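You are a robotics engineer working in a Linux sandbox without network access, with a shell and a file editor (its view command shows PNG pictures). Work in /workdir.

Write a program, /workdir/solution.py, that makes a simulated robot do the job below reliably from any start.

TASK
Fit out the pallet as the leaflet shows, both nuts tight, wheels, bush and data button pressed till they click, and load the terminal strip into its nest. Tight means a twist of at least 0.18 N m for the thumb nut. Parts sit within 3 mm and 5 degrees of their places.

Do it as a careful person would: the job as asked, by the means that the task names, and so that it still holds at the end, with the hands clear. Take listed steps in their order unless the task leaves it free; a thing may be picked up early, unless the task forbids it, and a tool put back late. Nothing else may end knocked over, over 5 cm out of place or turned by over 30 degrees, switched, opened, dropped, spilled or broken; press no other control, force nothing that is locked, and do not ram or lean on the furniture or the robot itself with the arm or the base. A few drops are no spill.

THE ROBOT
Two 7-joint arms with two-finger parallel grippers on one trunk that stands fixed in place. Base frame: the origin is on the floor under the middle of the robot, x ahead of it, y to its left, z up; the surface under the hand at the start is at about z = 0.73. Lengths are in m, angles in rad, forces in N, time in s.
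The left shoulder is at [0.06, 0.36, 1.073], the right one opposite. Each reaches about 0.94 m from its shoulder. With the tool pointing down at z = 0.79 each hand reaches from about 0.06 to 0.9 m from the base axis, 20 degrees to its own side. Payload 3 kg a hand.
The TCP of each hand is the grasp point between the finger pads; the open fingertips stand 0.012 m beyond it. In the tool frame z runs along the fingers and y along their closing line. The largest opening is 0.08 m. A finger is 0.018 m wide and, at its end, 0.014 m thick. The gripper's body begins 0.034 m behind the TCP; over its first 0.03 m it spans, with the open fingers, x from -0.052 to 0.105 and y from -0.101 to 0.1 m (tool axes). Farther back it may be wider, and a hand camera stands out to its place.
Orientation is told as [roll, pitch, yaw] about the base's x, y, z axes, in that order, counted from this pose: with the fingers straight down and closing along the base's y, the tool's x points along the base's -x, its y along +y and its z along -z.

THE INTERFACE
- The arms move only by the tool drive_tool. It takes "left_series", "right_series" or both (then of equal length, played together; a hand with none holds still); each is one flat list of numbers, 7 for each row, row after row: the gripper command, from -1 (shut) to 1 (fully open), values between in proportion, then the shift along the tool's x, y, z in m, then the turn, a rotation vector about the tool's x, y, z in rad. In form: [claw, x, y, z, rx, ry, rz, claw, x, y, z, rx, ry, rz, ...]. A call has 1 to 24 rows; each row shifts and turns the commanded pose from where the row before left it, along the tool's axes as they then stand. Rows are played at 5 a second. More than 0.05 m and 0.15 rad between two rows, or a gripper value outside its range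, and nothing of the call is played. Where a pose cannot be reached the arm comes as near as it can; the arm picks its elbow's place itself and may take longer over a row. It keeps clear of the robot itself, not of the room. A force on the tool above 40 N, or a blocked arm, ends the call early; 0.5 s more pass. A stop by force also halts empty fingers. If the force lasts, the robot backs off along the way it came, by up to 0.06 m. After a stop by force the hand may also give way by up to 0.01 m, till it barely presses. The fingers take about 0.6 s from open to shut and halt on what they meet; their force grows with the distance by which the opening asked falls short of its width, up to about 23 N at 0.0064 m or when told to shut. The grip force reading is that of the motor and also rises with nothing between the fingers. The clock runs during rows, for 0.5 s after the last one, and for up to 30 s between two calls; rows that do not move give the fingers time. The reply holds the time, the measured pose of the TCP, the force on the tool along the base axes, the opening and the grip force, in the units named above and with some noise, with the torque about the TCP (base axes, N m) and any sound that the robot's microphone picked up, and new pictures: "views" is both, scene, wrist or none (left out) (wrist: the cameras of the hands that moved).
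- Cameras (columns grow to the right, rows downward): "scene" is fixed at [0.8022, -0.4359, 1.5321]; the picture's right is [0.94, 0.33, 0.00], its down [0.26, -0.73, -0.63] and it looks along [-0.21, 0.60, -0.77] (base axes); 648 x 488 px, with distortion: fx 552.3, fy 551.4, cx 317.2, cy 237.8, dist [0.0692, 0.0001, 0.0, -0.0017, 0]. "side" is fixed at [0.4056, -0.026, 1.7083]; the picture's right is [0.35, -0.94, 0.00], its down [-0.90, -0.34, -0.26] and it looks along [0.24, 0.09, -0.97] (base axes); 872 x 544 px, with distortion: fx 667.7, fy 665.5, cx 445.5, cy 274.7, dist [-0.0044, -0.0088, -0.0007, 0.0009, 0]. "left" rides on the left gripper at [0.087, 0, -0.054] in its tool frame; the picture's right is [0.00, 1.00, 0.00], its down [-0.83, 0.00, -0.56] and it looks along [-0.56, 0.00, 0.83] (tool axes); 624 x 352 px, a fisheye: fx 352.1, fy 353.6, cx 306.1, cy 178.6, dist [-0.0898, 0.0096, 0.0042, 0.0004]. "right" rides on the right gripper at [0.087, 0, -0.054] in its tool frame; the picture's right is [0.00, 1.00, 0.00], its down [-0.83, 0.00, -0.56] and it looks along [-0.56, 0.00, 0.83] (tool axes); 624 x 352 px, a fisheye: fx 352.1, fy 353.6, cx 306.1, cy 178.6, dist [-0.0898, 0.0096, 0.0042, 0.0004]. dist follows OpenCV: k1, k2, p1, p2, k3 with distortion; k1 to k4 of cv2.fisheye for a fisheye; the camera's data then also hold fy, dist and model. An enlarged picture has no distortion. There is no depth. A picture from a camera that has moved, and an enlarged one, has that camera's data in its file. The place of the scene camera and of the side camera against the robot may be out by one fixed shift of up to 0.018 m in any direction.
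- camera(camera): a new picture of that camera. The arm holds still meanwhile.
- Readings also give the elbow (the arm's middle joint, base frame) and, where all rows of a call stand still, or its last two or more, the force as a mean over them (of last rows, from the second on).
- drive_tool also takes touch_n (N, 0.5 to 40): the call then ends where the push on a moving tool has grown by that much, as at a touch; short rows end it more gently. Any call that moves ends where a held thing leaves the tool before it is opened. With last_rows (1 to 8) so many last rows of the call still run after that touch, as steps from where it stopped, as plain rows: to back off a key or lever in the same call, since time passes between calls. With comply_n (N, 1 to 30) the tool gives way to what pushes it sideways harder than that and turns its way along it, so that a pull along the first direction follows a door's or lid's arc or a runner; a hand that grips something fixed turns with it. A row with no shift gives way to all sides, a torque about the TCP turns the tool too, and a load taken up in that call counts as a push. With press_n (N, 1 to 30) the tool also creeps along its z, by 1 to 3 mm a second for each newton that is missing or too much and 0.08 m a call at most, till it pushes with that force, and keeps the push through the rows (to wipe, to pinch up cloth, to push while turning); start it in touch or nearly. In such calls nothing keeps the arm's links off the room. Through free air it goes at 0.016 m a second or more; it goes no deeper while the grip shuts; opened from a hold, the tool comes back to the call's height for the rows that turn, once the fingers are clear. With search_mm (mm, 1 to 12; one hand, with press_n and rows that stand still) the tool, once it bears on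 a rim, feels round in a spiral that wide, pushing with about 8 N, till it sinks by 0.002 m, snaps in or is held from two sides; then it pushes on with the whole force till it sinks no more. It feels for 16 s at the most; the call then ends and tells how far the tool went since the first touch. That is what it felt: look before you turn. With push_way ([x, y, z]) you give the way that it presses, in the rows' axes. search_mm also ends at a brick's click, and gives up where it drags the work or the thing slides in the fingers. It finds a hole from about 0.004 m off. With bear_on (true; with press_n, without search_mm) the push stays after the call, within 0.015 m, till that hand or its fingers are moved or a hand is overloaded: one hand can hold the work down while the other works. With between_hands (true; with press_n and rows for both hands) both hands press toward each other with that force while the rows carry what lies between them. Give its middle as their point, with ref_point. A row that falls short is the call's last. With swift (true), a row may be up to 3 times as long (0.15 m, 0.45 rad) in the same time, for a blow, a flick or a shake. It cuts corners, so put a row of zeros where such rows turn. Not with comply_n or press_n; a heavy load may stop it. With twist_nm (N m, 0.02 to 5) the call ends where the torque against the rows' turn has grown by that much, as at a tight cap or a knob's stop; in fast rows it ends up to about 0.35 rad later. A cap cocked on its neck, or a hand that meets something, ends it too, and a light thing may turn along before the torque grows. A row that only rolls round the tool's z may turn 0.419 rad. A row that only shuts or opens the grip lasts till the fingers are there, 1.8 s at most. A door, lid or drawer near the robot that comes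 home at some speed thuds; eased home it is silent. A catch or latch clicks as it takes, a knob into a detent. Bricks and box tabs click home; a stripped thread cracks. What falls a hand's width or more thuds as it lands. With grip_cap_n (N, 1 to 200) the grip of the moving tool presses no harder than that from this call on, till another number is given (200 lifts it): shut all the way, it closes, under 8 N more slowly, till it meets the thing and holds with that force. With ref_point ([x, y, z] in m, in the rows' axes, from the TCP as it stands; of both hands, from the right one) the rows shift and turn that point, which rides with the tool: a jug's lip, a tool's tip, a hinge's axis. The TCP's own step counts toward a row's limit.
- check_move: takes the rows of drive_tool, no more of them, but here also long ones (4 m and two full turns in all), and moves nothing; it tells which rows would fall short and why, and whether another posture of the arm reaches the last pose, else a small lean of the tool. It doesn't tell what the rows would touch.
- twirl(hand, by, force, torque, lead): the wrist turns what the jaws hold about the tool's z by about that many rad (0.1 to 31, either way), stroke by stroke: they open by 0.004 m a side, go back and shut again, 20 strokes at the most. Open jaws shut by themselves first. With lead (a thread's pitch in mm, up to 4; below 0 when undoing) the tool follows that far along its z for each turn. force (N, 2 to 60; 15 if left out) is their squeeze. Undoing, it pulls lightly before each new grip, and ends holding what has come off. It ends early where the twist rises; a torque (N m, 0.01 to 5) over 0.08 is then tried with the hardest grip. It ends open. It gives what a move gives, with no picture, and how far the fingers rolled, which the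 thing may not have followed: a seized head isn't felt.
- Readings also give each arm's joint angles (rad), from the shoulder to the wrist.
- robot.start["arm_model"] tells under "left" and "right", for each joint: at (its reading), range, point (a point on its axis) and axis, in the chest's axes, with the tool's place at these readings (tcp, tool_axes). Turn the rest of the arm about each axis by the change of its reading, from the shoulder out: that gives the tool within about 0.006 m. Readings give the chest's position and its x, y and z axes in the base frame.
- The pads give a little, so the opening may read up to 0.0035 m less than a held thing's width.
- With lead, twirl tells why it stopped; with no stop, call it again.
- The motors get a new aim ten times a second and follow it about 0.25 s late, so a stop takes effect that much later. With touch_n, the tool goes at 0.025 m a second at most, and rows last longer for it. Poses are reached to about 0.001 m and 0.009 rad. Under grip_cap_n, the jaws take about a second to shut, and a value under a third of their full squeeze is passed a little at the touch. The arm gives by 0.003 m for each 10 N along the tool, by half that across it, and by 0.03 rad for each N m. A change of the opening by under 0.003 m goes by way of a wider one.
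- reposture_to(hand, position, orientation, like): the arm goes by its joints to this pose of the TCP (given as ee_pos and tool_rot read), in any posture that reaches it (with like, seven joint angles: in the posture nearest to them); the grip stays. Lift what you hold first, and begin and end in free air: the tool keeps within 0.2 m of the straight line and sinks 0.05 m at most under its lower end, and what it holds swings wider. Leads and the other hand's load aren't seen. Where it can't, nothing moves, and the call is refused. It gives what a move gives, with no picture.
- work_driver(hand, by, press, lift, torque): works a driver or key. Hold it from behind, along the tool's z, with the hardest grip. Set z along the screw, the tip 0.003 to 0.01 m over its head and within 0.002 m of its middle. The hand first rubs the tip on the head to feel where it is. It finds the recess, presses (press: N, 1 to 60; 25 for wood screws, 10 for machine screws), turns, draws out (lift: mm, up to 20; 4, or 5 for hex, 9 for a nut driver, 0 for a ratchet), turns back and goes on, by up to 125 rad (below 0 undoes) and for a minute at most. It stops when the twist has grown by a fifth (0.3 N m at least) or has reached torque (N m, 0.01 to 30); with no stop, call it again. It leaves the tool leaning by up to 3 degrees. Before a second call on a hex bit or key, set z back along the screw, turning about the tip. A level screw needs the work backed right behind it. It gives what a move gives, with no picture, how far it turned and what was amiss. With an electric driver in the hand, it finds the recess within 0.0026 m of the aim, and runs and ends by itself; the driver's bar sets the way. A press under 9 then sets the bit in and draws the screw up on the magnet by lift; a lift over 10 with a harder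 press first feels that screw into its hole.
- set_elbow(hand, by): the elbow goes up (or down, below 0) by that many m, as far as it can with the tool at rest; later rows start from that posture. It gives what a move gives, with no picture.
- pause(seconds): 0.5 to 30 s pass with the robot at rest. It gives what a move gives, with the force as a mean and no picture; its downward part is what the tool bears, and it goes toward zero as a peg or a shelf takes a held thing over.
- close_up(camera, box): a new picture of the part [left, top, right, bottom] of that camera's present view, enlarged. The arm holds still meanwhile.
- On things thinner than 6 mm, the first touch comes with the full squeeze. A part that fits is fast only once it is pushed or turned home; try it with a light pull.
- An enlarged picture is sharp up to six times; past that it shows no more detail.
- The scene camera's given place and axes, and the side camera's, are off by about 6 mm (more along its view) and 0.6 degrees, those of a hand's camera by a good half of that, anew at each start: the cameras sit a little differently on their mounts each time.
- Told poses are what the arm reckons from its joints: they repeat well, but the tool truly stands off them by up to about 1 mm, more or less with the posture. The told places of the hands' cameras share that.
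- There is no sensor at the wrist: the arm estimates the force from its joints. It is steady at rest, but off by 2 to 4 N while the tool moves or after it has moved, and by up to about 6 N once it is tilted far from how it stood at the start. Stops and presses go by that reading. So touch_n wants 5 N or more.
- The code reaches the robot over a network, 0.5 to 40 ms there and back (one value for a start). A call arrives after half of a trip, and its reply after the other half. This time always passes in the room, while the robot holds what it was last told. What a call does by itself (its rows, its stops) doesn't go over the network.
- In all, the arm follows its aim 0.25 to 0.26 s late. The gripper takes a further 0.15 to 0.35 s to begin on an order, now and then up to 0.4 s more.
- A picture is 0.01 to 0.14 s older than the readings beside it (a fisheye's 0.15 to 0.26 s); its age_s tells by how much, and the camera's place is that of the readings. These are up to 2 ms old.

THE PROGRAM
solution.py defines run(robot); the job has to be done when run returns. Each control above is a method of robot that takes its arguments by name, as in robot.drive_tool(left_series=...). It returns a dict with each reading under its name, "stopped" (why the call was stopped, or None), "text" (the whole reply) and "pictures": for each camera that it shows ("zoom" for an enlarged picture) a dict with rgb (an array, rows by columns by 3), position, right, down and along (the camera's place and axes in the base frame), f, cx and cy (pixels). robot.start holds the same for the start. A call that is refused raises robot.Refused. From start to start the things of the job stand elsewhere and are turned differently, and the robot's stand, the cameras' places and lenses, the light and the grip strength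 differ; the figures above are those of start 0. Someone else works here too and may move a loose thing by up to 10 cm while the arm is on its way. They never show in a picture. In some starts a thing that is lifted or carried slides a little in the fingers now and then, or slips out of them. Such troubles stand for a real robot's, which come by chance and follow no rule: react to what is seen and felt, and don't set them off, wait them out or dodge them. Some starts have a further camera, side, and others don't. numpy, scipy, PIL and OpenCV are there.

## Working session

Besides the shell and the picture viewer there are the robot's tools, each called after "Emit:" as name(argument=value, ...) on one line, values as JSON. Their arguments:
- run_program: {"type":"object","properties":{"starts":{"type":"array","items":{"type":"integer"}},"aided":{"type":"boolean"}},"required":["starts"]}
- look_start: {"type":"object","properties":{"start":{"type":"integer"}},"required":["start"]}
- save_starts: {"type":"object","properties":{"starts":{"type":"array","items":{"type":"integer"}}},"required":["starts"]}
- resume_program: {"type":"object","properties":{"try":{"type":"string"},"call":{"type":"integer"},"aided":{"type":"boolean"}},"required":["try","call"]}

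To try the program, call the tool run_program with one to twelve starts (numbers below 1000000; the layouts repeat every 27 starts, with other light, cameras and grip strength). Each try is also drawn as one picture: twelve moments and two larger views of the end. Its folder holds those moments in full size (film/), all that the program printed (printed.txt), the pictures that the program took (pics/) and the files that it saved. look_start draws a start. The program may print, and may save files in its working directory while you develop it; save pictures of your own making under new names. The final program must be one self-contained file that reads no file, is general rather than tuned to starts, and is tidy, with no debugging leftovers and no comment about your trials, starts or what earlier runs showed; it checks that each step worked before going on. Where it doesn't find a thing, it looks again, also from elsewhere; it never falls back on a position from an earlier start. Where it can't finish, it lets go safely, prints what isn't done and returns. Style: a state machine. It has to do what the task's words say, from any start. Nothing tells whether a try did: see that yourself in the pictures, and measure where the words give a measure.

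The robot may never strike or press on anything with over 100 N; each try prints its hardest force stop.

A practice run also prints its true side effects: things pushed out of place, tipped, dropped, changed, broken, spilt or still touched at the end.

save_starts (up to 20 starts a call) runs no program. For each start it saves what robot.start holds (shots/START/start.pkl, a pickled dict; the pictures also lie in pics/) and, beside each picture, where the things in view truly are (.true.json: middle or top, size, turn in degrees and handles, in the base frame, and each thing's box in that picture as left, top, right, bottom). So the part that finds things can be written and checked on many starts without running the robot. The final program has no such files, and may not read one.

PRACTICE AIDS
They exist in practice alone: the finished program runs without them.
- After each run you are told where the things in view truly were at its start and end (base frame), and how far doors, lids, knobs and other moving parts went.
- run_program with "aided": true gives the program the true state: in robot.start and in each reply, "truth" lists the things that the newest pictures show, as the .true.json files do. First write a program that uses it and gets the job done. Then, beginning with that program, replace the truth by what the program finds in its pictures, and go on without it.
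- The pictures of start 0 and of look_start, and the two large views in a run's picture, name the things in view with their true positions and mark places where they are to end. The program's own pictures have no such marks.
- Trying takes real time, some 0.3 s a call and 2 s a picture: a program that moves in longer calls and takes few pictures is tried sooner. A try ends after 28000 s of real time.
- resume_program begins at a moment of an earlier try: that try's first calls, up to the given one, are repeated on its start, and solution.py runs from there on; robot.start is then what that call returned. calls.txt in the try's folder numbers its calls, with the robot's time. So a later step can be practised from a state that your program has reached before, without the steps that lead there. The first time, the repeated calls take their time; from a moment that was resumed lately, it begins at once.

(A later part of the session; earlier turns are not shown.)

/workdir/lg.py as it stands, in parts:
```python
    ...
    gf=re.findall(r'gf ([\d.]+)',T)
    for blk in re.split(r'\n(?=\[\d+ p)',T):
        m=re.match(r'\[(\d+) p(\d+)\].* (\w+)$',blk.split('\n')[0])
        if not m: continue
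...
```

Emit:
run_program(starts=[1,2,3,4,5,6,7,8,9,10,11,12])

```text
start 1: the program ran to its end; ended at 500 s after 325 calls; force stops 0; side effects: none; picture: runs/024_start1/film.png
truly, at the start (base frame, m): steel dowel middle [0.63, 0.195, 0.758], turned -90.0 degrees; steel dowel middle [0.695, 0.195, 0.758], turned -90.0 degrees; nest block middle [0.782, 0.377, 0.747], turned -74.0 degrees; sensor flag middle [0.7, -0.08, 0.757], turned -90.0 degrees; terminal strip middle [0.602, 0.154, 0.748], turned -1.0 degrees; corner wheel middle [0.688, 0.41, 0.736], turned 121.0 degrees; corner wheel middle [0.594, 0.289, 0.746], turned -4.0 degrees; corner wheel middle [0.588, 0.423, 0.736], turned -40.0 degrees; corner wheel middle [0.598, -0.021, 0.746], turned -105.0 degrees; thumb nut middle [0.698, -0.172, 0.747], turned -88.0 degrees; thumb nut middle [0.611, 0.095, 0.747], turned -120.0 degrees; index bush middle [0.611, 0.05, 0.75], turned -148.0 degrees; data button middle [0.734, -0.074, 0.75], turned 54.0 degrees; blue hose plug middle [0.682, -0.374, 0.747], turned -112.0 degrees; red hose plug middle [0.727, -0.374, 0.747], turned -112.0 degrees; pallet kit board middle [0.7, 0.06, 0.741], turned -90.0 degrees
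truly, at the end (base frame, m): steel dowel middle [0.759, 0.03, 0.766], turned -90.0 degrees; steel dowel middle [0.758, 0.09, 0.766], turned -86.0 degrees; nest block middle [0.74, 0.06, 0.766], turned -90.0 degrees; sensor flag middle [0.69, 0.083, 0.765], turned -90.0 degrees; terminal strip middle [0.733, 0.06, 0.776], turned -90.0 degrees; corner wheel middle [0.794, -0.009, 0.766], turned 120.0 degrees; corner wheel middle [0.686, 0.129, 0.766], turned -4.0 degrees; corner wheel middle [0.794, 0.129, 0.766], turned 21.0 degrees; corner wheel middle [0.686, -0.009, 0.766], turned -105.0 degrees; thumb nut middle [0.74, -0.002, 0.781], turned -125.0 degrees; thumb nut middle [0.74, 0.122, 0.785], turned 90.0 degrees; index bush middle [0.691, 0.034, 0.76], turned -148.0 degrees; data button middle [0.789, 0.06, 0.759], turned 84.0 degrees; blue hose plug middle [0.682, -0.374, 0.747], turned -112.0 degrees; red hose plug middle [0.727, -0.374, 0.747], turned -112.0 degrees
APPROACH: the wheel is not where it was
The pallet is fitted out.
t 500 calls 325 mishaps 1 cpu 31

start 2: the program ran to its end; ended at 556 s after 346 calls; force stops 0; side effects: none; picture: runs/024_start2/film.png
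truly, at the start (base frame, m): steel dowel middle [0.63, 0.245, 0.758], turned -90.0 degrees; steel dowel middle [0.695, 0.245, 0.758], turned -90.0 degrees; nest block middle [0.78, 0.315, 0.748], turned -90.0 degrees; sensor flag middle [0.7, -0.03, 0.757], turned -90.0 degrees; terminal strip middle [0.79, -0.159, 0.748], turned 130.0 degrees; corner wheel middle [0.602, 0.176, 0.746], turned -2.0 degrees; corner wheel middle [0.632, 0.04, 0.746], turned 122.0 degrees; corner wheel middle [0.858, 0.358, 0.736], turned 80.0 degrees; corner wheel middle [0.716, 0.381, 0.746], turned 60.0 degrees; thumb nut middle [0.616, 0.113, 0.747], turned 8.0 degrees; thumb nut middle [0.624, -0.157, 0.747], turned 41.0 degrees; index bush middle [0.703, -0.255, 0.739], turned -7.0 degrees; data button middle [0.575, 0.067, 0.75], turned 98.0 degrees; pallet kit board middle [0.7, 0.11, 0.741], turned -90.0 degrees; pallet plate middle [0.74, 0.11, 0.763], turned -90.0 degrees; blue hose plug middle [0.682, -0.324, 0.747], turned -112.0 degrees
truly, at the end (base frame, m): steel dowel middle [0.758, 0.081, 0.766], turned -90.0 degrees; steel dowel middle [0.758, 0.141, 0.766], turned -90.0 degrees; nest block middle [0.74, 0.11, 0.766], turned -90.0 degrees; sensor flag middle [0.69, 0.135, 0.765], turned -90.0 degrees; terminal strip middle [0.734, 0.11, 0.776], turned -91.0 degrees; corner wheel middle [0.685, 0.042, 0.766], turned -2.0 degrees; corner wheel middle [0.686, 0.18, 0.766], turned 121.0 degrees; corner wheel middle [0.793, 0.042, 0.766], turned 82.0 degrees; corner wheel middle [0.794, 0.18, 0.766], turned 60.0 degrees; thumb nut middle [0.74, 0.173, 0.781], turned -20.0 degrees; thumb nut middle [0.739, 0.049, 0.783], turned -53.0 degrees; index bush middle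 [0.691, 0.085, 0.76], turned 89.0 degrees; data button middle [0.789, 0.111, 0.759], turned 127.0 degrees; blue hose plug middle [0.682, -0.324, 0.747], turned -112.0 degrees; red hose plug middle [0.727, -0.324, 0.747], turned -112.0 degrees
INSERT: the terminal strip does not go home
The pallet is fitted out.
t 556 calls 346 mishaps 1 cpu 21

start 3: the program ran to its end; ended at 595 s after 359 calls; force stops 0; side effects: none; picture: runs/024_start3/film.png
truly, at the start (base frame, m): steel dowel middle [0.68, 0.195, 0.758], turned -90.0 degrees; steel dowel middle [0.745, 0.195, 0.758], turned -90.0 degrees; nest block middle [0.812, 0.244, 0.748], turned 100.0 degrees; sensor flag middle [0.75, -0.08, 0.757], turned -90.0 degrees; terminal strip middle [0.826, -0.183, 0.748], turned -111.0 degrees; corner wheel middle [0.701, 0.407, 0.736], turned -126.0 degrees; corner wheel middle [0.807, 0.431, 0.736], turned -109.0 degrees; corner wheel middle [0.6, 0.193, 0.736], turned 31.0 degrees; corner wheel middle [0.596, 0.331, 0.736], turned -162.0 degrees; thumb nut middle [0.638, 0.101, 0.747], turned 84.0 degrees; thumb nut middle [0.874, -0.292, 0.738], turned -113.0 degrees; index bush middle [0.668, -0.003, 0.75], turned -107.0 degrees; data button middle [0.749, -0.268, 0.74], turned 115.0 degrees; pallet kit board middle [0.75, 0.06, 0.741], turned -90.0 degrees; pallet plate middle [0.79, 0.06, 0.763], turned -90.0 degrees; blue hose plug middle [0.732, -0.374, 0.747], turned -112.0 degrees
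truly, at the end (base frame, m): steel dowel middle [0.768, 0.03, 0.766], turned -87.0 degrees; steel dowel middle [0.767, 0.09, 0.766], turned -91.0 degrees; nest block middle [0.749, 0.059, 0.766], turned -91.0 degrees; sensor flag middle [0.699, 0.084, 0.765], turned -90.0 degrees; terminal strip middle [0.742, 0.059, 0.776], turned -91.0 degrees; corner wheel middle [0.803, -0.009, 0.766], turned -110.0 degrees; corner wheel middle [0.695, -0.009, 0.766], turned -109.0 degrees; corner wheel middle [0.803, 0.129, 0.766], turned 31.0 degrees; corner wheel middle [0.695, 0.129, 0.766], turned -161.0 degrees; thumb nut middle [0.749, 0.122, 0.781], turned 66.0 degrees; thumb nut middle [0.749, -0.002, 0.781], turned -131.0 degrees; index bush middle [0.7, 0.034, 0.76], turned -120.0 degrees; data button middle [0.798, 0.06, 0.759], turned 145.0 degrees; blue hose plug middle [0.732, -0.374, 0.747], turned -112.0 degrees
The pallet is fitted out.
t 595 calls 359 mishaps 0 cpu 23

start 4: the program ran to its end; ended at 609 s after 364 calls; force stops 0; side effects: none; picture: runs/024_start4/film.png
truly, at the start (base frame, m): steel dowel middle [0.73, 0.195, 0.758], turned -90.0 degrees; steel dowel middle [0.795, 0.195, 0.758], turned -90.0 degrees; nest block middle [0.82, 0.296, 0.748], turned 98.0 degrees; sensor flag middle [0.8, -0.08, 0.757], turned -90.0 degrees; terminal strip middle [0.866, -0.148, 0.748], turned 144.0 degrees; corner wheel middle [0.679, 0.333, 0.746], turned 98.0 degrees; corner wheel middle [0.674, 0.379, 0.742], turned 146.0 degrees; corner wheel middle [0.694, 0.101, 0.746], turned 179.0 degrees; corner wheel middle [0.653, 0.149, 0.736], turned 178.0 degrees; thumb nut middle [0.85, -0.232, 0.747], turned -142.0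 degrees; thumb nut middle [0.703, -0.205, 0.747], turned -142.0 degrees; index bush middle [0.656, -0.062, 0.74], turned 80.0 degrees; data button middle [0.755, -0.277, 0.74], turned 116.0 degrees; blue hose plug middle [0.782, -0.374, 0.747], turned -112.0 degrees; red hose plug middle [0.827, -0.374, 0.747], turned -112.0 degrees; pallet kit board middle [0.8, 0.06, 0.741], turned -90.0 degrees
truly, at the end (base frame, m): steel dowel middle [0.769, 0.088, 0.766], turned -102.0 degrees; steel dowel middle [0.768, 0.028, 0.766], turned -90.0 degrees; nest block middle [0.75, 0.059, 0.766], turned -90.0 degrees; sensor flag middle [0.7, 0.082, 0.765], turned -90.0 degrees; terminal strip middle [0.743, 0.058, 0.776], turned -90.0 degrees; corner wheel middle [0.695, -0.011, 0.766], turned 126.0 degrees; corner wheel middle [0.804, 0.127, 0.766], turned 152.0 degrees; corner wheel middle [0.803, -0.011, 0.766], turned 179.0 degrees; corner wheel middle [0.696, 0.127, 0.766], turned 178.0 degrees; thumb nut middle [0.75, 0.12, 0.781], turned 169.0 degrees; thumb nut middle [0.749, -0.004, 0.781], turned -170.0 degrees; index bush middle [0.701, 0.032, 0.76], turned 63.0 degrees; data button middle [0.799, 0.058, 0.759], turned 146.0 degrees
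APPROACH: the wheel is not where it was
The pallet is fitted out.
t 609 calls 364 mishaps 1 cpu 30

start 5: the program ran to its end; ended at 616 s after 379 calls; force stops 0; side effects: none; picture: runs/024_start5/film.png
truly, at the start (base frame, m): steel dowel middle [0.68, 0.195, 0.758], turned -90.0 degrees; steel dowel middle [0.745, 0.195, 0.758], turned -90.0 degrees; nest block middle [0.812, 0.377, 0.747], turned 137.0 degrees; sensor flag middle [0.75, -0.08, 0.757], turned -90.0 degrees; terminal strip middle [0.821, -0.296, 0.738], turned 10.0 degrees; corner wheel middle [0.667, 0.275, 0.746], turned -115.0 degrees; corner wheel middle [0.638, 0.087, 0.746], turned -75.0 degrees; corner wheel middle [0.688, 0.142, 0.746], turned -35.0 degrees; corner wheel middle [0.714, 0.235, 0.746], turned 6.0 degrees; thumb nut middle [0.622, -0.215, 0.747], turned 179.0 degrees; thumb nut middle [0.593, -0.02, 0.738], turned -174.0 degrees; index bush middle [0.816, -0.231, 0.75], turned 64.0 degrees; data button middle [0.708, -0.199, 0.75], turned 19.0 degrees; blue hose plug middle [0.732, -0.374, 0.747], turned -112.0 degrees; red hose plug middle [0.777, -0.374, 0.747], turned -112.0 degrees; pallet kit board middle [0.75, 0.06, 0.741], turned -90.0 degrees
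truly, at the end (base frame, m): steel dowel middle [0.769, 0.092, 0.766], turned -101.0 degrees; steel dowel middle [0.769, 0.031, 0.766], turned -71.0 degrees; nest block middle [0.75, 0.061, 0.766], turned -90.0 degrees; sensor flag middle [0.7, 0.085, 0.765], turned -91.0 degrees; terminal strip middle [0.744, 0.061, 0.776], turned 90.0 degrees; corner wheel middle [0.697, -0.008, 0.766], turned -115.0 degrees; corner wheel middle [0.696, 0.13, 0.766], turned -74.0 degrees; corner wheel middle [0.805, -0.007, 0.766], turned -36.0 degrees; corner wheel middle [0.804, 0.131, 0.766], turned 6.0 degrees; thumb nut middle [0.751, -0.001, 0.781], turned 155.0 degrees; thumb nut middle [0.75, 0.123, 0.781], turned 158.0 degrees; index bush middle [0.702, 0.035, 0.76], turned 55.0 degrees; data button middle [0.8, 0.062, 0.759], turned 63.0 degrees; blue hose plug middle [0.732, -0.374, 0.747], turned -112.0 degrees
The pallet is fitted out.
t 616 calls 379 mishaps 0 cpu 28

start 6: the program ran to its end; ended at 516 s after 330 calls; force stops 0; side effects: none; picture: runs/024_start6/film.png
truly, at the start (base frame, m): steel dowel middle [0.63, 0.295, 0.758], turned -90.0 degrees; steel dowel middle [0.695, 0.295, 0.758], turned -90.0 degrees; nest block middle [0.78, 0.365, 0.748], turned -90.0 degrees; sensor flag middle [0.7, 0.02, 0.757], turned -90.0 degrees; terminal strip middle [0.803, -0.11, 0.748], turned 24.0 degrees; corner wheel middle [0.6, 0.363, 0.746], turned -104.0 degrees; corner wheel middle [0.674, 0.337, 0.746], turned -156.0 degrees; corner wheel middle [0.551, 0.438, 0.736], turned -89.0 degrees; corner wheel middle [0.543, 0.347, 0.736], turned 173.0 degrees; thumb nut middle [0.614, 0.189, 0.747], turned -140.0 degrees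; thumb nut middle [0.619, -0.012, 0.747], turned -34.0 degrees; index bush middle [0.771, -0.049, 0.75], turned 113.0 degrees; data button middle [0.658, -0.179, 0.74], turned 106.0 degrees; blue hose plug middle [0.682, -0.274, 0.747], turned -112.0 degrees; red hose plug middle [0.727, -0.274, 0.747], turned -112.0 degrees; pallet kit board middle [0.7, 0.16, 0.741], turned -90.0 degrees
truly, at the end (base frame, m): steel dowel middle [0.758, 0.13, 0.766], turned -61.0 degrees; steel dowel middle [0.758, 0.191, 0.766], turned -92.0 degrees; nest block middle [0.739, 0.16, 0.766], turned -90.0 degrees; sensor flag middle [0.69, 0.185, 0.765], turned -90.0 degrees; terminal strip middle [0.732, 0.161, 0.776], turned 90.0 degrees; corner wheel middle [0.686, 0.23, 0.766], turned -104.0 degrees; corner wheel middle [0.794, 0.092, 0.766], turned -156.0 degrees; corner wheel middle [0.686, 0.092, 0.766], turned -89.0 degrees; corner wheel middle [0.794, 0.23, 0.766], turned 176.0 degrees; thumb nut middle [0.74, 0.099, 0.781], turned -179.0 degrees; thumb nut middle [0.74, 0.223, 0.781], turned -78.0 degrees; index bush middle [0.691, 0.135, 0.76], turned 85.0 degrees; data button middle [0.789, 0.161, 0.759], turned -179.0 degrees; blue hose plug middle [0.682, -0.274, 0.747], turned -112.0 degrees; red hose plug middle [0.727, -0.274, 0.747], turned -112.0 degrees
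The pallet is fitted out.
t 516 calls 330 mishaps 0 cpu 21

start 7: the program ran to its end; ended at 752 s after 461 calls; force stops 0; side effects: none; picture: runs/024_start7/film.png
truly, at the start (base frame, m): steel dowel middle [0.63, 0.195, 0.758], turned -90.0 degrees; steel dowel middle [0.695, 0.195, 0.758], turned -90.0 degrees; nest block middle [0.78, 0.265, 0.748], turned -90.0 degrees; sensor flag middle [0.7, -0.08, 0.757], turned -90.0 degrees; terminal strip middle [0.617, -0.076, 0.748], turned -123.0 degrees; corner wheel middle [0.622, 0.07, 0.746], turned -43.0 degrees; corner wheel middle [0.564, 0.376, 0.742], turned -112.0 degrees; corner wheel middle [0.595, 0.19, 0.746], turned 39.0 degrees; corner wheel middle [0.689, 0.441, 0.736], turned -41.0 degrees; thumb nut middle [0.625, -0.294, 0.738], turned -150.0 degrees; thumb nut middle [0.596, 0.12, 0.747], turned 16.0 degrees; index bush middle [0.761, -0.249, 0.75], turned 13.0 degrees; data button middle [0.637, 0.021, 0.75], turned -152.0 degrees; blue hose plug middle [0.682, -0.374, 0.747], turned -112.0 degrees; pallet kit board middle [0.7, 0.06, 0.741], turned -90.0 degrees; red hose plug middle [0.727, -0.374, 0.747], turned -112.0 degrees
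truly, at the end (base frame, m): steel dowel middle [0.758, 0.09, 0.766], turned -90.0 degrees; steel dowel middle [0.758, 0.03, 0.766], turned -85.0 degrees; nest block middle [0.74, 0.06, 0.766], turned -90.0 degrees; sensor flag middle [0.7, -0.08, 0.757], turned -90.0 degrees; terminal strip middle [0.617, -0.076, 0.748], turned -123.0 degrees; corner wheel middle [0.686, -0.009, 0.766], turned -29.0 degrees; corner wheel middle [0.685, 0.129, 0.766], turned -106.0 degrees; corner wheel middle [0.793, 0.129, 0.766], turned 42.0 degrees; corner wheel middle [0.794, -0.009, 0.766], turned 26.0 degrees; thumb nut middle [0.74, -0.002, 0.781], turned -169.0 degrees; thumb nut middle [0.739, 0.122, 0.781], turned -13.0 degrees; index bush middle [0.599, -0.003, 0.749], turned 77.0 degrees; data button middle [0.788, 0.06, 0.759], turned -122.0 degrees; blue hose plug middle [0.682, -0.374, 0.747], turned -112.0 degrees; red hose plug middle [0.727, -0.374, 0.747], turned -112.0 degrees
APPROACH: the wheel is not where it was
APPROACH: the bush is not where it was
APPROACH: the bush is not where it was
CARRY: the bush has shifted in the fingers
GRASP: a finger met something beside the bush
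GRASP: a finger met something beside the bush
GRASP: a finger met something beside the bush
SURVEY: the left arm was stopped in row 10 (left hand): the arm was blocked; the commanded pose is now the measured one
SURVEY: the left arm was stopped in row 10 (left hand): the arm was blocked (forearm on something outside); the commanded pose is now the measured one
SURVEY: the left arm was stopped in row 10 (left hand): the arm was blocked (forearm on something outside); the commanded pose is now the measured one
SURVEY: the left arm was stopped in row 9 (left hand): the arm was blocked (forearm on something outside); the commanded pose is now the measured one
SURVEY: the left arm was stopped in row 9 (left hand): the arm was blocked (forearm on something outside); the commanded pose is now the measured one
FINISH: the left arm was stopped in row 3 (left hand): the arm was blocked (forearm on something outside); the commanded pose is now the measured one
FINISH: the left arm was stopped in row 2 (left hand): the arm was blocked; the commanded pose is now the measured one
Not done: bush, flag, terminal strip
t 752 calls 461 mishaps 14 cpu 67

start 8: the program ran to its end; ended at 624 s after 379 calls; force stops 0; side effects: none; picture: runs/024_start8/film.png
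truly, at the start (base frame, m): steel dowel middle [0.68, 0.145, 0.758], turned -90.0 degrees; steel dowel middle [0.745, 0.145, 0.758], turned -90.0 degrees; nest block middle [0.836, 0.336, 0.746], turned -75.0 degrees; sensor flag middle [0.75, -0.13, 0.757], turned -90.0 degrees; terminal strip middle [0.699, -0.31, 0.746], turned 142.0 degrees; corner wheel middle [0.639, 0.118, 0.746], turned 10.0 degrees; corner wheel middle [0.628, 0.186, 0.746], turned 93.0 degrees; corner wheel middle [0.611, 0.246, 0.741], turned 78.0 degrees; corner wheel middle [0.851, 0.207, 0.746], turned 126.0 degrees; thumb nut middle [0.778, -0.16, 0.747], turned -90.0 degrees; thumb nut middle [0.809, -0.309, 0.742], turned -51.0 degrees; index bush middle [0.609, -0.022, 0.74], turned 160.0 degrees; data button middle [0.682, 0.003, 0.75], turned 44.0 degrees; blue hose plug middle [0.732, -0.424, 0.747], turned -112.0 degrees; pallet kit board middle [0.75, 0.01, 0.741], turned -90.0 degrees; pallet plate middle [0.79, 0.01, 0.763], turned -90.0 degrees
truly, at the end (base frame, m): steel dowel middle [0.779, -0.02, 0.766], turned -83.0 degrees; steel dowel middle [0.779, 0.04, 0.766], turned -106.0 degrees; nest block middle [0.761, 0.011, 0.766], turned -90.0 degrees; sensor flag middle [0.71, 0.034, 0.765], turned -90.0 degrees; terminal strip middle [0.754, 0.01, 0.776], turned -90.0 degrees; corner wheel middle [0.814, -0.059, 0.766], turned -3.0 degrees; corner wheel middle [0.706, 0.079, 0.766], turned 93.0 degrees; corner wheel middle [0.706, -0.059, 0.766], turned 91.0 degrees; corner wheel middle [0.814, 0.079, 0.766], turned 111.0 degrees; thumb nut middle [0.76, -0.052, 0.781], turned -126.0 degrees; thumb nut middle [0.76, 0.072, 0.781], turned -24.0 degrees; index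 bush middle [0.711, -0.016, 0.76], turned 130.0 degrees; data button middle [0.809, 0.01, 0.759], turned 15.0 degrees; blue hose plug middle [0.732, -0.424, 0.747], turned -112.0 degrees
CARRY: the pallet is not where it was
CHOOSE: there is no way to go on with the terminal strip
The pallet is fitted out.
t 624 calls 379 mishaps 2 cpu 30

start 9: the program ran to its end; ended at 662 s after 402 calls; force stops 1, the hardest at 45 N; side effects: none; picture: runs/024_start9/film.png
truly, at the start (base frame, m): steel dowel middle [0.68, 0.245, 0.758], turned -90.0 degrees; steel dowel middle [0.745, 0.245, 0.758], turned -90.0 degrees; nest block middle [0.885, 0.383, 0.747], turned -1.0 degrees; sensor flag middle [0.75, -0.03, 0.757], turned -90.0 degrees; terminal strip middle [0.625, 0.097, 0.748], turned -178.0 degrees; corner wheel middle [0.694, 0.427, 0.742], turned -8.0 degrees; corner wheel middle [0.623, 0.185, 0.746], turned 162.0 degrees; corner wheel middle [0.763, 0.495, 0.736], turned -142.0 degrees; corner wheel middle [0.617, 0.476, 0.736], turned -88.0 degrees; thumb nut middle [0.635, -0.178, 0.747], turned 29.0 degrees; thumb nut middle [0.828, -0.064, 0.747], turned -4.0 degrees; index bush middle [0.704, -0.235, 0.74], turned -27.0 degrees; data button middle [0.669, -0.023, 0.75], turned -107.0 degrees; blue hose plug middle [0.732, -0.324, 0.747], turned -112.0 degrees; red hose plug middle [0.777, -0.324, 0.747], turned -112.0 degrees; pallet kit board middle [0.75, 0.11, 0.741], turned -90.0 degrees
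truly, at the end (base frame, m): steel dowel middle [0.788, 0.14, 0.766], turned -91.0 degrees; steel dowel middle [0.787, 0.08, 0.766], turned -92.0 degrees; nest block middle [0.769, 0.11, 0.766], turned -91.0 degrees; sensor flag middle [0.719, 0.135, 0.765], turned -91.0 degrees; terminal strip middle [0.762, 0.11, 0.776], turned 89.0 degrees; corner wheel middle [0.821, 0.04, 0.766], turned -77.0 degrees; corner wheel middle [0.716, 0.18, 0.766], turned 161.0 degrees; corner wheel middle [0.824, 0.178, 0.766], turned -144.0 degrees; corner wheel middle [0.713, 0.042, 0.766], turned -89.0 degrees; thumb nut middle [0.77, 0.172, 0.781], turned 16.0 degrees; thumb nut middle [0.767, 0.048, 0.781], turned -30.0 degrees; index bush middle [0.719, 0.085, 0.76], turned -14.0 degrees; data button middle [0.818, 0.109, 0.759], turned -94.0 degrees; blue hose plug middle [0.732, -0.324, 0.747], turned -112.0 degrees
CARRY: the pallet is not where it was
APPROACH: the wheel is not where it was
INSERT: the right arm was stopped in row 4 (right hand): the force on the tool passed its limit at 45 N (the readings are from after the stop); the commanded pose is now the measured one
The pallet is fitted out.
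t 662 calls 402 mishaps 3 cpu 34

start 10: the program ran to its end; ended at 500 s after 464 calls; force stops 0; side effects: none; picture: runs/024_start10/film.png
truly, at the start (base frame, m): steel dowel middle [0.63, 0.145, 0.758], turned -90.0 degrees; steel dowel middle [0.695, 0.145, 0.758], turned -90.0 degrees; nest block middle [0.8, 0.285, 0.748], turned 175.0 degrees; sensor flag middle [0.7, -0.13, 0.757], turned -90.0 degrees; terminal strip middle [0.674, -0.333, 0.738], turned -175.0 degrees; corner wheel middle [0.653, 0.232, 0.746], turned -173.0 degrees; corner wheel middle [0.641, 0.182, 0.746], turned -117.0 degrees; corner wheel middle [0.58, 0.239, 0.746], turned 115.0 degrees; corner wheel middle [0.6, 0.055, 0.746], turned 118.0 degrees; thumb nut middle [0.586, -0.256, 0.747], turned -127.0 degrees; thumb nut middle [0.797, -0.156, 0.747], turned -91.0 degrees; index bush middle [0.59, -0.026, 0.75], turned -77.0 degrees; data button middle [0.772, -0.322, 0.74], turned 180.0 degrees; pallet kit board middle [0.7, 0.01, 0.741], turned -90.0 degrees; pallet plate middle [0.74, 0.01, 0.763], turned -90.0 degrees; blue hose plug middle [0.682, -0.424, 0.747], turned -112.0 degrees
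truly, at the end (base frame, m): steel dowel middle [0.758, -0.02, 0.766], turned -90.0 degrees; steel dowel middle [0.69, 0.127, 0.751], turned -10.0 degrees; nest block middle [0.8, 0.285, 0.748], turned 175.0 degrees; sensor flag middle [0.7, -0.13, 0.757], turned -90.0 degrees; terminal strip middle [0.674, -0.333, 0.738], turned -175.0 degrees; corner wheel middle [0.653, 0.232, 0.746], turned -173.0 degrees; corner wheel middle [0.641, 0.182, 0.746], turned -117.0 degrees; corner wheel middle [0.58, 0.239, 0.746], turned 115.0 degrees; corner wheel middle [0.6, 0.055, 0.746], turned 118.0 degrees; thumb nut middle [0.586, -0.256, 0.747], turned -127.0 degrees; thumb nut middle [0.797, -0.156, 0.747], turned -91.0 degrees; index bush middle [0.59, -0.026, 0.75], turned -77.0 degrees; data button middle [0.772, -0.322, 0.74], turned 180.0 degrees; blue hose plug middle [0.682, -0.424, 0.747], turned -112.0 degrees; red hose plug middle [0.727, -0.424, 0.747], turned -112.0 degrees
INSERT: the dowel does not go home
GRASP: the left arm was stopped in row 8 (left hand): the arm was blocked (forearm on something outside); the commanded pose is now the measured one
APPROACH: the dowel is not where it was
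CHOOSE: there is no way to go on with the dowel
CHOOSE: there is no way to go on with the dowel
CHOOSE: there is no way to go on with the dowel
CHOOSE: there is no way to go on with the dowel
CHOOSE: there is no way to go on with the dowel
CHOOSE: there is no way to go on with the dowel
CHOOSE: there is no way to go on with the dowel
CHOOSE: there is no way to go on with the dowel
CHOOSE: there is no way to go on with the dowel
Not done: dowel, nest, thumb nut, thumb nut, wheel, wheel, wheel, wheel, data button, bush, flag, terminal strip
t 500 calls 464 mishaps 12 cpu 200

start 11: the program ran to its end; ended at 471 s after 381 calls; force stops 0; side effects: none; picture: runs/024_start11/film.png
truly, at the start (base frame, m): steel dowel middle [0.63, 0.145, 0.758], turned -90.0 degrees; steel dowel middle [0.695, 0.145, 0.758], turned -90.0 degrees; nest block middle [0.78, 0.215, 0.748], turned -90.0 degrees; sensor flag middle [0.7, -0.13, 0.757], turned -90.0 degrees; terminal strip middle [0.626, -0.214, 0.748], turned -99.0 degrees; corner wheel middle [0.689, 0.229, 0.746], turned 129.0 degrees; corner wheel middle [0.806, 0.377, 0.736], turned -161.0 degrees; corner wheel middle [0.695, 0.28, 0.746], turned -90.0 degrees; corner wheel middle [0.695, 0.364, 0.736], turned 18.0 degrees; thumb nut middle [0.635, -0.337, 0.738], turned 144.0 degrees; thumb nut middle [0.559, -0.053, 0.739], turned -23.0 degrees; index bush middle [0.614, 0.064, 0.75], turned -64.0 degrees; data button middle [0.761, -0.195, 0.75], turned 54.0 degrees; blue hose plug middle [0.682, -0.424, 0.747], turned -112.0 degrees; red hose plug middle [0.727, -0.424, 0.747], turned -112.0 degrees; pallet kit board middle [0.7, 0.01, 0.741], turned -90.0 degrees
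truly, at the end (base frame, m): steel dowel middle [0.758, -0.02, 0.766], turned -92.0 degrees; steel dowel middle [0.758, 0.04, 0.766], turned -89.0 degrees; nest block middle [0.766, 0.129, 0.774], turned -92.0 degrees; sensor flag middle [0.7, -0.13, 0.757], turned -90.0 degrees; terminal strip middle [0.626, -0.214, 0.748], turned -99.0 degrees; corner wheel middle [0.689, 0.229, 0.746], turned 129.0 degrees; corner wheel middle [0.806, 0.377, 0.736], turned -161.0 degrees; corner wheel middle [0.695, 0.28, 0.746], turned -90.0 degrees; corner wheel middle [0.695, 0.364, 0.736], turned 18.0 degrees; thumb nut middle [0.635, -0.337, 0.738], turned 144.0 degrees; thumb nut middle [0.559, -0.054, 0.739], turned -23.0 degrees; index bush middle [0.614, 0.064, 0.75], turned -65.0 degrees; data button middle [0.761, -0.195, 0.75], turned 54.0 degrees; blue hose plug middle [0.682, -0.424, 0.747], turned -112.0 degrees; red hose plug middle [0.727, -0.424, 0.747], turned -112.0 degrees
CARRY: the left arm was stopped in row 11 (left hand): the held thing left the tool; the commanded pose is now the measured one
SURVEY: not found: nest
SURVEY: not found: nest
SURVEY: the left arm was stopped in row 11 (left hand): the arm was blocked; the commanded pose is now the measured one
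SURVEY: the left arm was stopped in row 12 (left hand): the arm was blocked; the commanded pose is now the measured one
SURVEY: the left arm was stopped in row 11 (left hand): the arm was blocked; the commanded pose is now the measured one
SURVEY: the left arm was stopped in row 11 (left hand): the arm was blocked; the commanded pose is now the measured one
SURVEY: the left arm was stopped in row 10 (left hand): the arm was blocked (forearm on something outside); the commanded pose is now the measured one
SURVEY: the left arm was stopped in row 10 (left hand): the arm was blocked (forearm on something outside); the commanded pose is now the measured one
SURVEY: the left arm was stopped in row 11 (left hand): the arm was blocked; the commanded pose is now the measured one
SURVEY: the left arm was stopped in row 10 (left hand): the arm was blocked (forearm on something outside); the commanded pose is now the measured one
SURVEY: the left arm was stopped in row 10 (left hand): the arm was blocked (forearm on something outside); the commanded pose is now the measured one
FINISH: the left arm was stopped in row 2 (left hand): the arm was blocked; the commanded pose is now the measured one
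FINISH: the left arm was stopped in row 2 (left hand): the arm was blocked (forearm on something outside); the commanded pose is now the measured one
FINISH: the left arm was stopped in row 2 (left hand): the arm was blocked; the commanded pose is now the measured one
Not done: nest, thumb nut, thumb nut, wheel, wheel, wheel, wheel, data button, bush, flag, terminal strip
t 471 calls 381 mishaps 15 cpu 193

start 12: the program ran to its end; ended at 544 s after 333 calls; force stops 0; side effects: none; picture: runs/024_start12/film.png
truly, at the start (base frame, m): steel dowel middle [0.63, 0.145, 0.758], turned -90.0 degrees; steel dowel middle [0.695, 0.145, 0.758], turned -90.0 degrees; nest block middle [0.78, 0.215, 0.748], turned -90.0 degrees; sensor flag middle [0.7, -0.13, 0.757], turned -90.0 degrees; terminal strip middle [0.81, -0.251, 0.748], turned -9.0 degrees; corner wheel middle [0.573, 0.27, 0.746], turned 171.0 degrees; corner wheel middle [0.646, 0.048, 0.746], turned 163.0 degrees; corner wheel middle [0.673, 0.404, 0.736], turned -2.0 degrees; corner wheel middle [0.733, 0.389, 0.736], turned -135.0 degrees; thumb nut middle [0.555, -0.19, 0.738], turned 97.0 degrees; thumb nut middle [0.561, -0.132, 0.741], turned -100.0 degrees; index bush middle [0.625, -0.267, 0.75], turned -16.0 degrees; data button middle [0.766, -0.141, 0.75], turned -9.0 degrees; blue hose plug middle [0.682, -0.424, 0.747], turned -112.0 degrees; red hose plug middle [0.727, -0.424, 0.747], turned -112.0 degrees; pallet plate middle [0.74, 0.01, 0.763], turned -90.0 degrees
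truly, at the end (base frame, m): steel dowel middle [0.758, 0.04, 0.766], turned -100.0 degrees; steel dowel middle [0.758, -0.02, 0.766], turned -88.0 degrees; nest block middle [0.74, 0.01, 0.766], turned -90.0 degrees; sensor flag middle [0.69, 0.034, 0.765], turned -90.0 degrees; terminal strip middle [0.733, 0.01, 0.776], turned 90.0 degrees; corner wheel middle [0.686, 0.078, 0.766], turned 171.0 degrees; corner wheel middle [0.793, -0.06, 0.766], turned 163.0 degrees; corner wheel middle [0.685, -0.06, 0.766], turned -2.0 degrees; corner wheel middle [0.794, 0.078, 0.766], turned -135.0 degrees; thumb nut middle [0.739, -0.053, 0.781], turned 75.0 degrees; thumb nut middle [0.74, 0.071, 0.781], turned -110.0 degrees; index bush middle [0.69, -0.017, 0.76], turned -15.0 degrees; data button middle [0.788, 0.009, 0.759], turned -39.0 degrees; blue hose plug middle [0.682, -0.424, 0.747], turned -112.0 degrees; red hose plug middle [0.727, -0.424, 0.747], turned -112.0 degrees
The pallet is fitted out.
t 544 calls 333 mishaps 0 cpu 28
```

```bash
cd /workdir; python lg.py 024
```

```text
start1 gf ['43.9'] SURV dowL:12:6S dowL:6 nesL:6 nutL:6 T7/['0.27'] nutR:6 T14/['0.32'] wheL <<172 APPROACH: the wheel is not where it was>> RECO INSP SURV wheL:6 wheL:12 wheL:6 wheL:12 butL:12 busL:6 flaL:6 strL:12:6 INSP
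start2 gf ['19.9'] SURV dowL:6 dowL:6 nesL:6 nutL:6 T11/['0.25'] nutL:6 T15/['0.29'] wheL:6 wheL:6 wheL:12 wheL:20 butL:6 busR*(40/40) busL:6 flaL flaL:6 strR(30/30):12:12:12 <<315 INSERT: the terminal strip does not go home>> RECO strL:6 INSP
start3 gf ['30.1'] SURV busR* PULL dowL:12:6S dowL:12:6S nesL:6 nutL:6 T14/['0.32'] nutR nutR:6 T14/['0.32'] wheL:6 wheL:6 wheL:6 wheL:6 butR(30/30):12:6S busR:6 flaR flaR:6 strR:12 INSP
start4 gf ['33.8'] SURV wheR* PULL dowL:12 dowL:6 nesL:6 nutR:6 T14/['0.32'] nutR:6 T14/['0.32'] wheL:12 wheL:12 wheR:12 wheL <<256 APPROACH: the wheel is not where it was>> RECO INSP SURV wheL:12:6 butR:6 busR busR:6 flaR flaR:6 strR(30/30):6 INSP
start5 gf ['23.4'] SURV wheL* PULL dowL:12 dowL:12 nesL* nesL:6 nutL:6 T14/['0.32'] nutR nutR:6 T14/['0.32'] wheL:6 wheL:6 wheL:6 wheL:6 butL(30/30):12:6S busR:6 flaR flaR:6 strR strR* strL:12 INSP
start6 gf ['42.8'] SURV dowL:6 dowL:12:6S nesL:6 nutL:6 T14/['0.32'] nutL:6 T14/['0.32'] wheL:6 wheL:12:6 wheL:12 wheL:12 butL:6 busR:6 flaL:6 strR* strL:6 INSP
start7 gf ['33.4'] SURV dowL:6 dowL:6 nesL:6 nutL:6 T14/['0.32'] nutR:6 T14/['0.32'] wheL <<179 APPROACH: the wheel is not where it was>> RECO INSP SURV wheR:6 wheL:12:6S wheL:6 wheL:12 butL:6 busR <<281 APPROACH: the bush is not where it was>> RECO INSP SURV busR <<299 APPROACH: the bush is not where it was>> RECO INSP SURV busR busR:12:28S <<343 CARRY: the bush has shifted in the fingers>> RECO busR*(35/45) <<354 GRASP: a finger met something beside the bush>> RECO INSP SURV busR*(35/45) <<375 GRASP: a finger met something beside the bush>> RECO INSP SURV busR*(35/45) <<398 GRASP: a finger met something beside the bush>> RECO INSP SURV <<405 SURVEY: the left arm was stopped in row 10 (left hand): the arm was blocked; the commanded pose is>> RECO INSP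 SURV <<416 SURVEY: the left arm was stopped in row 10 (left hand): the arm was blocked (forearm on something >> RECO INSP SURV <<427 SURVEY: the left arm was stopped in row 10 (left hand): the arm was blocked (forearm on something >> RECO INSP SURV <<438 SURVEY: the left arm was stopped in row 9 (left hand): the arm was blocked (forearm on something o>> RECO INSP SURV <<449 SURVEY: the left arm was stopped in row 9 (left hand): the arm was blocked (forearm on something o>> RECO <<458 FINISH: the left arm was stopped in row 3 (left hand): the arm was blocked (forearm on something o>> RECO <<459 FINISH: the left arm was stopped in row 2 (left hand): the arm was blocked; the commanded pose is >> RECO
start8 gf ['42.4'] SURV butR* PULL dowL:6 dowL:6 nesL:6 nutR:12 T14/['0.32'] nutR(31/30) nutR(34/20):6 T14/['0.32'] wheL:12 wheL:12:6 wheR(30/0):6 wheR:12:6S butR <<293 CARRY: the pallet is not where it was>> RECO butL:6 busL:6 flaR flaR:6 <<349 CHOOSE: there is no way to go on with the terminal strip>> RECO INSP SURV strR:6 INSP
start9 gf ['39.4'] SURV PULL dowL:12 dowL:12 nesL <<93 CARRY: the pallet is not where it was>> RECO nesL:6 nutL nutL:6 T15/['0.23'] nutR nutR:6 T14/['0.32'] wheL:12 wheL:12 wheL:12 wheL <<266 APPROACH: the wheel is not where it was>> RECO INSP SURV wheL:12:6S butL:6 busR:12:28S <<341 INSERT: the right arm was stopped in row 4 (right hand): the force on the tool passed its limit at>> RECO busR:6 flaL flaL:6 strL:6 INSP
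start10 gf ['31.9'] SURV dowR:12 dowL dowL:12:12:12 <<82 INSERT: the dowel does not go home>> RECO dowL dowL dowL(32/0) <<99 GRASP: the left arm was stopped in row 8 (left hand): the arm was blocked (forearm on something o>> RECO INSP SURV dowL(28/30) <<135 APPROACH: the dowel is not where it was>> RECO INSP SURV <<173 CHOOSE: there is no way to go on with the dowel>> RECO INSP SURV <<208 CHOOSE: there is no way to go on with the dowel>> RECO INSP SURV <<244 CHOOSE: there is no way to go on with the dowel>> RECO INSP SURV <<281 CHOOSE: there is no way to go on with the dowel>> RECO INSP SURV <<317 CHOOSE: there is no way to go on with the dowel>> RECO INSP SURV <<353 CHOOSE: there is no way to go on with the dowel>> RECO INSP SURV <<391 CHOOSE: there is no way to go on with the dowel>> RECO INSP SURV <<425 CHOOSE: there is no way to go on with the dowel>> RECO INSP SURV <<463 CHOOSE: there is no way to go on with the dowel>> RECO
start11 gf ['29.1'] SURV dowL:12 dowL:6 nesL <<79 CARRY: the left arm was stopped in row 11 (left hand): the held thing left the tool; the commande>> RECO INSP SURV <<82 SURVEY: not found: nest>> RECO INSP SURV <<130 SURVEY: not found: nest>> RECO INSP SURV <<185 SURVEY: the left arm was stopped in row 11 (left hand): the arm was blocked; the commanded pose is>> RECO INSP SURV <<206 SURVEY: the left arm was stopped in row 12 (left hand): the arm was blocked; the commanded pose is>> RECO INSP SURV <<227 SURVEY: the left arm was stopped in row 11 (left hand): the arm was blocked; the commanded pose is>> RECO INSP SURV <<250 SURVEY: the left arm was stopped in row 11 (left hand): the arm was blocked; the commanded pose is>> RECO INSP SURV <<272 SURVEY: the left arm was stopped in row 10 (left hand): the arm was blocked (forearm on something >> RECO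 INSP SURV <<294 SURVEY: the left arm was stopped in row 10 (left hand): the arm was blocked (forearm on something >> RECO INSP SURV <<315 SURVEY: the left arm was stopped in row 11 (left hand): the arm was blocked; the commanded pose is>> RECO INSP SURV <<335 SURVEY: the left arm was stopped in row 10 (left hand): the arm was blocked (forearm on something >> RECO INSP SURV <<358 SURVEY: the left arm was stopped in row 10 (left hand): the arm was blocked (forearm on something >> RECO <<378 FINISH: the left arm was stopped in row 2 (left hand): the arm was blocked; the commanded pose is >> RECO <<379 FINISH: the left arm was stopped in row 2 (left hand): the arm was blocked (forearm on something o>> RECO <<380 FINISH: the left arm was stopped in row 2 (left hand): the arm was blocked; the commanded pose is >>
start12 gf ['40.3'] SURV dowL dowL:12 dowR(27/0) dowL:6 nesL:6 nutR:6 T14/['0.32'] nutL(53/0):6 T14/['0.32'] wheL:12 wheL:6 wheL:6 wheR wheR:12 butR:12:6S busR:6 flaR flaR:12:6S strR:6 INSP
```

```bash
cd /workdir && cat > sh.py <<'E'
"""sh.py RUN START FROMCALL TOCALL: part of a log"""
import sys,re
T=open(f'/workdir/runs/{sys.argv[1]}_start{sys.argv[2]}/log.txt').read()
for blk in re.split(r'\n(?=\[\d+ p)',T):
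    m=re.match(r'\[(\d+) p',blk)
    if m and int(sys.argv[3])<=int(m[1])<=int(sys.argv[4]):
        blk=re.sub(r'stopped in row (\d+) \(\w+ hand\): the (force on the tool changed|torque grew).*',r'STOP\1',blk)
        blk=re.sub(r' cpu \d+| tilt 0.[01]|\'|touch_n|twist_nm','',blk); blk=re.sub(r' +',' ',blk).replace('[ ','[').replace(' ]',']')
        if 'INSPECT' in blk.split('\n')[0] and len(sys.argv)<6: blk=blk.split('\n')[0]
        print('\n'.join(l[:190] for l in blk.split('\n')))
E
python sh.py 024 1 88 118; echo; python sh.py 024 2 85 122 | grep -v -E "APPR|GRASP|CHOOSE"
```

```text
[88 p37] 125s CHECK
 p38 measure_pallet: [739.8 59. 756.9] yaw 0.3 0.95
 p38 measure_seated: nest 0.96 [-0.4 0.2 -0.] [-0. -0. -0.]
[89 p38] 125s CHOOSE
 thumb nut [612. 95. 750.] yaw 0.0 left -> (0, 62) cost 0.6 w 26.0 play 5 lean 0/0
[89 p38] 125s APPROACH
 p39 look_again: 0.91 [-1.1 -0.4 -0.1] [-0. 0. 0.]
[91 p39] 127s GRASP
 [93] l {: 9} [611. 95.1 759.] F[-0.6 -0.4 1.8] Tz 0.14 op 35.7 
[95 p39] 132s CARRY
 p40 measure_held: [-0.1 -0.1 0.8] [-0.2 0.5 0.] op 24.8 gf 43.6
 p41 measure_pallet: [740.1 59.2 756.8] yaw 0.3 0.86
 target [739.7 121.2 789.1] yaw 180.0 tool z goal 798.8
[98 p41] 135s INSERT
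 [100] l {: 6} [740. 122. 798.9] F[0. -0.4 -0.8] Tz 0.26 op 24.8 STOP5
[102 p41] 141s CHECK
 p42 measure_pallet: [740.3 59.2 756.6] yaw 0.4 0.87
 p42 measure_seated: thumb nut 0.99 [-0.1 -0.3 -0.6] [-0.7 0. -0.]
[103 p42] 141s CHOOSE
[103 p42] 141s TIGHTEN
 p43 measure_pallet: [740.5 58.9 757.2] yaw 0.2 0.82
 [107] l {: 9} [739.8 120.9 789.9] F[0.8 -0.6 0.5] Tz 0.21 op 31.1 
 [108] l {: 0.25} [740.3 121.9 789.8] F[0.5 3.6 2.8] Tz 0.12 op 24.8 
 [110] l {: 0.25} [740.7 121.6 789.8] F[-0.5 3. 1.3] Tz 0.21 op 24.8 
 [112] l {: 0.25} [740.6 121.6 789.6] F[-0.4 4.3 -1.6] Tz 0.16 op 24.8 
 [114] l {: 0.25} [740.3 121.3 789.6] F[0.5 -0.1 -0.2] Tz 0.06 op 24.8 STOP8
 [116] l {: 0.32} [740.2 121.1 789.6] F[0.3 0.7 -1.7] Tz 0.13 op 24.5 
 [118] l {: 0.29} [739.9 122. 789.8] F[-3.6 3.3 1.7] Tz 0.06 op 24.5 
 [120] l {: 0.27} [740. 121.2 789.4] F[0.5 0.1 0.7] Tz 0.18 op 24.5 STOP4
 p44 measure_pallet: [741.1 58.7 757.2] yaw 0.3 0.82
 p44 measure_seated: thumb nut 0.96 [0.9 0.5 2.2] [0.7 -0.8 0.]

[87 p37] 121s CARRY
 p38 measure_held: [-1.4 0.3 0.6] [-0. 0.4 -0.] op 24.8 gf 20.4
 p39 measure_pallet: [740.7 110.4 757.2] yaw -0.1 0.89
 target [740.6 48.4 789.5] yaw -180.0 tool z goal 799.2
[90 p39] 124s INSERT
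 [92] l {: 6} [740.4 48.9 798.7] F[1.7 -1.8 -0.9] Tz -0.07 op 24.7 STOP5
[94 p39] 130s CHECK
 p40 measure_pallet: [740.5 110.1 757.] yaw -0.1 0.85
 p40 measure_seated: thumb nut 0.98 [-0.1 -0.7 -1.1] [-1. 0.1 0.]
[95 p40] 130s TIGHTEN
 p41 measure_pallet: [740.6 110.4 757.4] yaw -0.2 0.80
 [99] l {: 9} [740.4 48.5 790.1] F[2.4 0. 1.6] Tz 0.19 op 30.7 
 [100] l {: 0.25} [740.3 47.9 789.4] F[2.7 -3.8 -0.1] Tz -0.1 op 25.1 
 [102] l {: 0.25} [740. 47.9 789.9] F[1.7 -1.4 1.3] Tz 0.11 op 25.1 
 [104] l {: 0.25} [740. 47.9 789.6] F[2.5 -1.5 0.4] Tz -0.01 op 25.0 
 [106] l {: 0.25} [740.3 48.1 789.6] F[0.4 -2.1 -0.1] Tz 0.13 op 25.0 
 [108] l {: 0.25} [739.9 48.1 789.9] F[0.4 -2.4 2.1] Tz 0.05 op 25.1 
 [110] l {: 0.25} [740.2 48.3 789.5] F[2.7 -1.1 -0.4] Tz 0.2 op 25.0 
 [112] l {: 0.25} [740. 48.2 789.5] F[0.7 -1.1 -0.1] Tz 0.11 op 25.0 STOP9
 [114] l {: 0.32} [740.1 48.5 789.6] F[1.3 -1.7 -1.] Tz -0.14 op 25.0 
 [116] l {: 0.29} [740.2 48.2 789.9] F[2.8 -0.5 0.4] Tz 0.06 op 25.0 
 [118] l {: 0.27} [740.3 47.7 789.6] F[4.1 -2. -1.9] Tz 0.06 op 24.8 
 [120] l {: 0.25} [740.5 48.3 789.8] F[3. 0.3 -0.7] Tz 0.16 op 25.0 STOP8
 p42 measure_pallet: [740.2 110.7 756.9] yaw -0.3 0.83
 p42 measure_seated: thumb nut 0.96 [0.3 0.2 1.] [0.8 -0.4 0.]
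```

```bash
cd /workdir && python sh.py 024 11 76 81; python sh.py 024 11 185 186 | tail -3; python sh.py 024 10 93 99; python sh.py 024 7 405 406|tail -3; ls runs/024_start11/film runs/024_start10/film; python - <<'E'
import cv2,numpy as np,glob
a=[sorted(glob.glob(f'/workdir/runs/024_start{s}/film/*'))[i] for s,i in ((11,11),(7,11),(10,4))]
print(a)
cv2.imwrite('/workdir/v/m.png',np.hstack([cv2.imread(f) for f in a]))
E
```

```text
[79 p38] 107s CARRY
 [80] l {} [741.1 48.6 818.2] F[1.7 0.2 -0.9] Tz 0.05 op 0.0 stopped in row 11 (left hand): the held thing left the tool; the commanded pose is now the measured one
 MISHAP the left arm was stopped in row 11 (left hand): the held thing left the tool; the commanded pose is now the measured one
[80 p38] 110s RECOVER
[80 p38] 110s INSPECT
 p128 identify: data button 0.72 [761. -194. 754.7] yaw 0.0 from [770.7 -202.8]
 [204] l {} [424.4 389.7 1031.3] F[2.3 0.5 0.] Tz 0.09 op 79.6 the left forearm leant on something, up to 33 N | stopped in row 11 (left hand): the arm was blocked; the commanded pose is now
 MISHAP the left arm was stopped in row 11 (left hand): the arm was blocked; the commanded pose is now the measured one
[93 p41] 124s CHOOSE
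 dowel [692.6 138.2 758.7] tilt 12.8 yaw -23.4 left -> (18.5, 30) cost 2.0 w 8.0 play 5 lean 3/10
[93 p41] 124s APPROACH
 p42 identify: dowel 0.55 [690.8 134.3 758.3] tilt 21.3 yaw -32.4 from [692.6 138.2]
 p42 look_again: 0.55 [-1.8 -3.9 -0.5] [6.3 -6.2 -0.7]
[95 p42] 126s CHOOSE
 dowel [690.8 134.3 758.3] tilt 21.3 yaw -32.4 left -> (18.5, 30) cost 2.4 w 8.0 play 5 lean 21/0
[95 p42] 126s APPROACH
 p43 identify: dowel 0.73 [686.9 128.7 756.2] tilt 32.4 yaw -66.2 from [690.8 134.3]
 p43 look_again: 0.73 [-3.9 -5.6 -2.1] [-3.4 -17.1 -6.3]
[97 p43] 130s CHOOSE
 dowel [686.9 128.7 756.2] tilt 32.4 yaw -66.2 left -> (18.5, 30) cost 2.2 w 8.0 play 5 lean 32/0
[97 p43] 130s APPROACH
 p44 identify: dowel 0.76 [687. 126.2 751.3] tilt 56.1 yaw 175.8 from [686.9 128.7]
 p44 look_again: 0.76 [0.1 -2.5 -4.8] [-63.5 25.2 -30.5]
[99 p44] 133s GRASP
 [100] l {} [677.7 125.4 790.9] F[-1. 1.5 0.8] Tz 0.05 op 18.1 the left forearm leant on something, up to 76 N | hardest press of base, trunk or arm so far: 36 N | stopped in row 8 (left han
 MISHAP the left arm was stopped in row 8 (left hand): the arm was blocked (forearm on something outside); the commanded pose is now the measured one
 p138 identify: bush 0.74 [603. -3.2 749.7] tilt 90.0 yaw 77.3 from [604. -5.]
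 [414] l {} [436. 365. 1030.2] F[0.8 0.2 2.] Tz 0.09 op 80.0 the left forearm leant on something, up to 37 N | stopped in row 10 (left hand): the arm was blocked; the commanded pose is now t
 MISHAP the left arm was stopped in row 10 (left hand): the arm was blocked; the commanded pose is now the measured one
runs/024_start10/film:
00_0s.png
01_27s.png
02_52s.png
03_76s.png
04_101s.png
05_129s.png
06_175s.png
07_218s.png
08_268s.png
09_335s.png
10_419s.png
11_500s.png

runs/024_start11/film:
00_0s.png
01_28s.png
02_54s.png
03_79s.png
04_104s.png
05_135s.png
06_163s.png
07_205s.png
08_257s.png
09_323s.png
10_400s.png
11_471s.png
['/workdir/runs/024_start11/film/11_471s.png', '/workdir/runs/024_start7/film/11_752s.png', '/workdir/runs/024_start10/film/04_101s.png']
```

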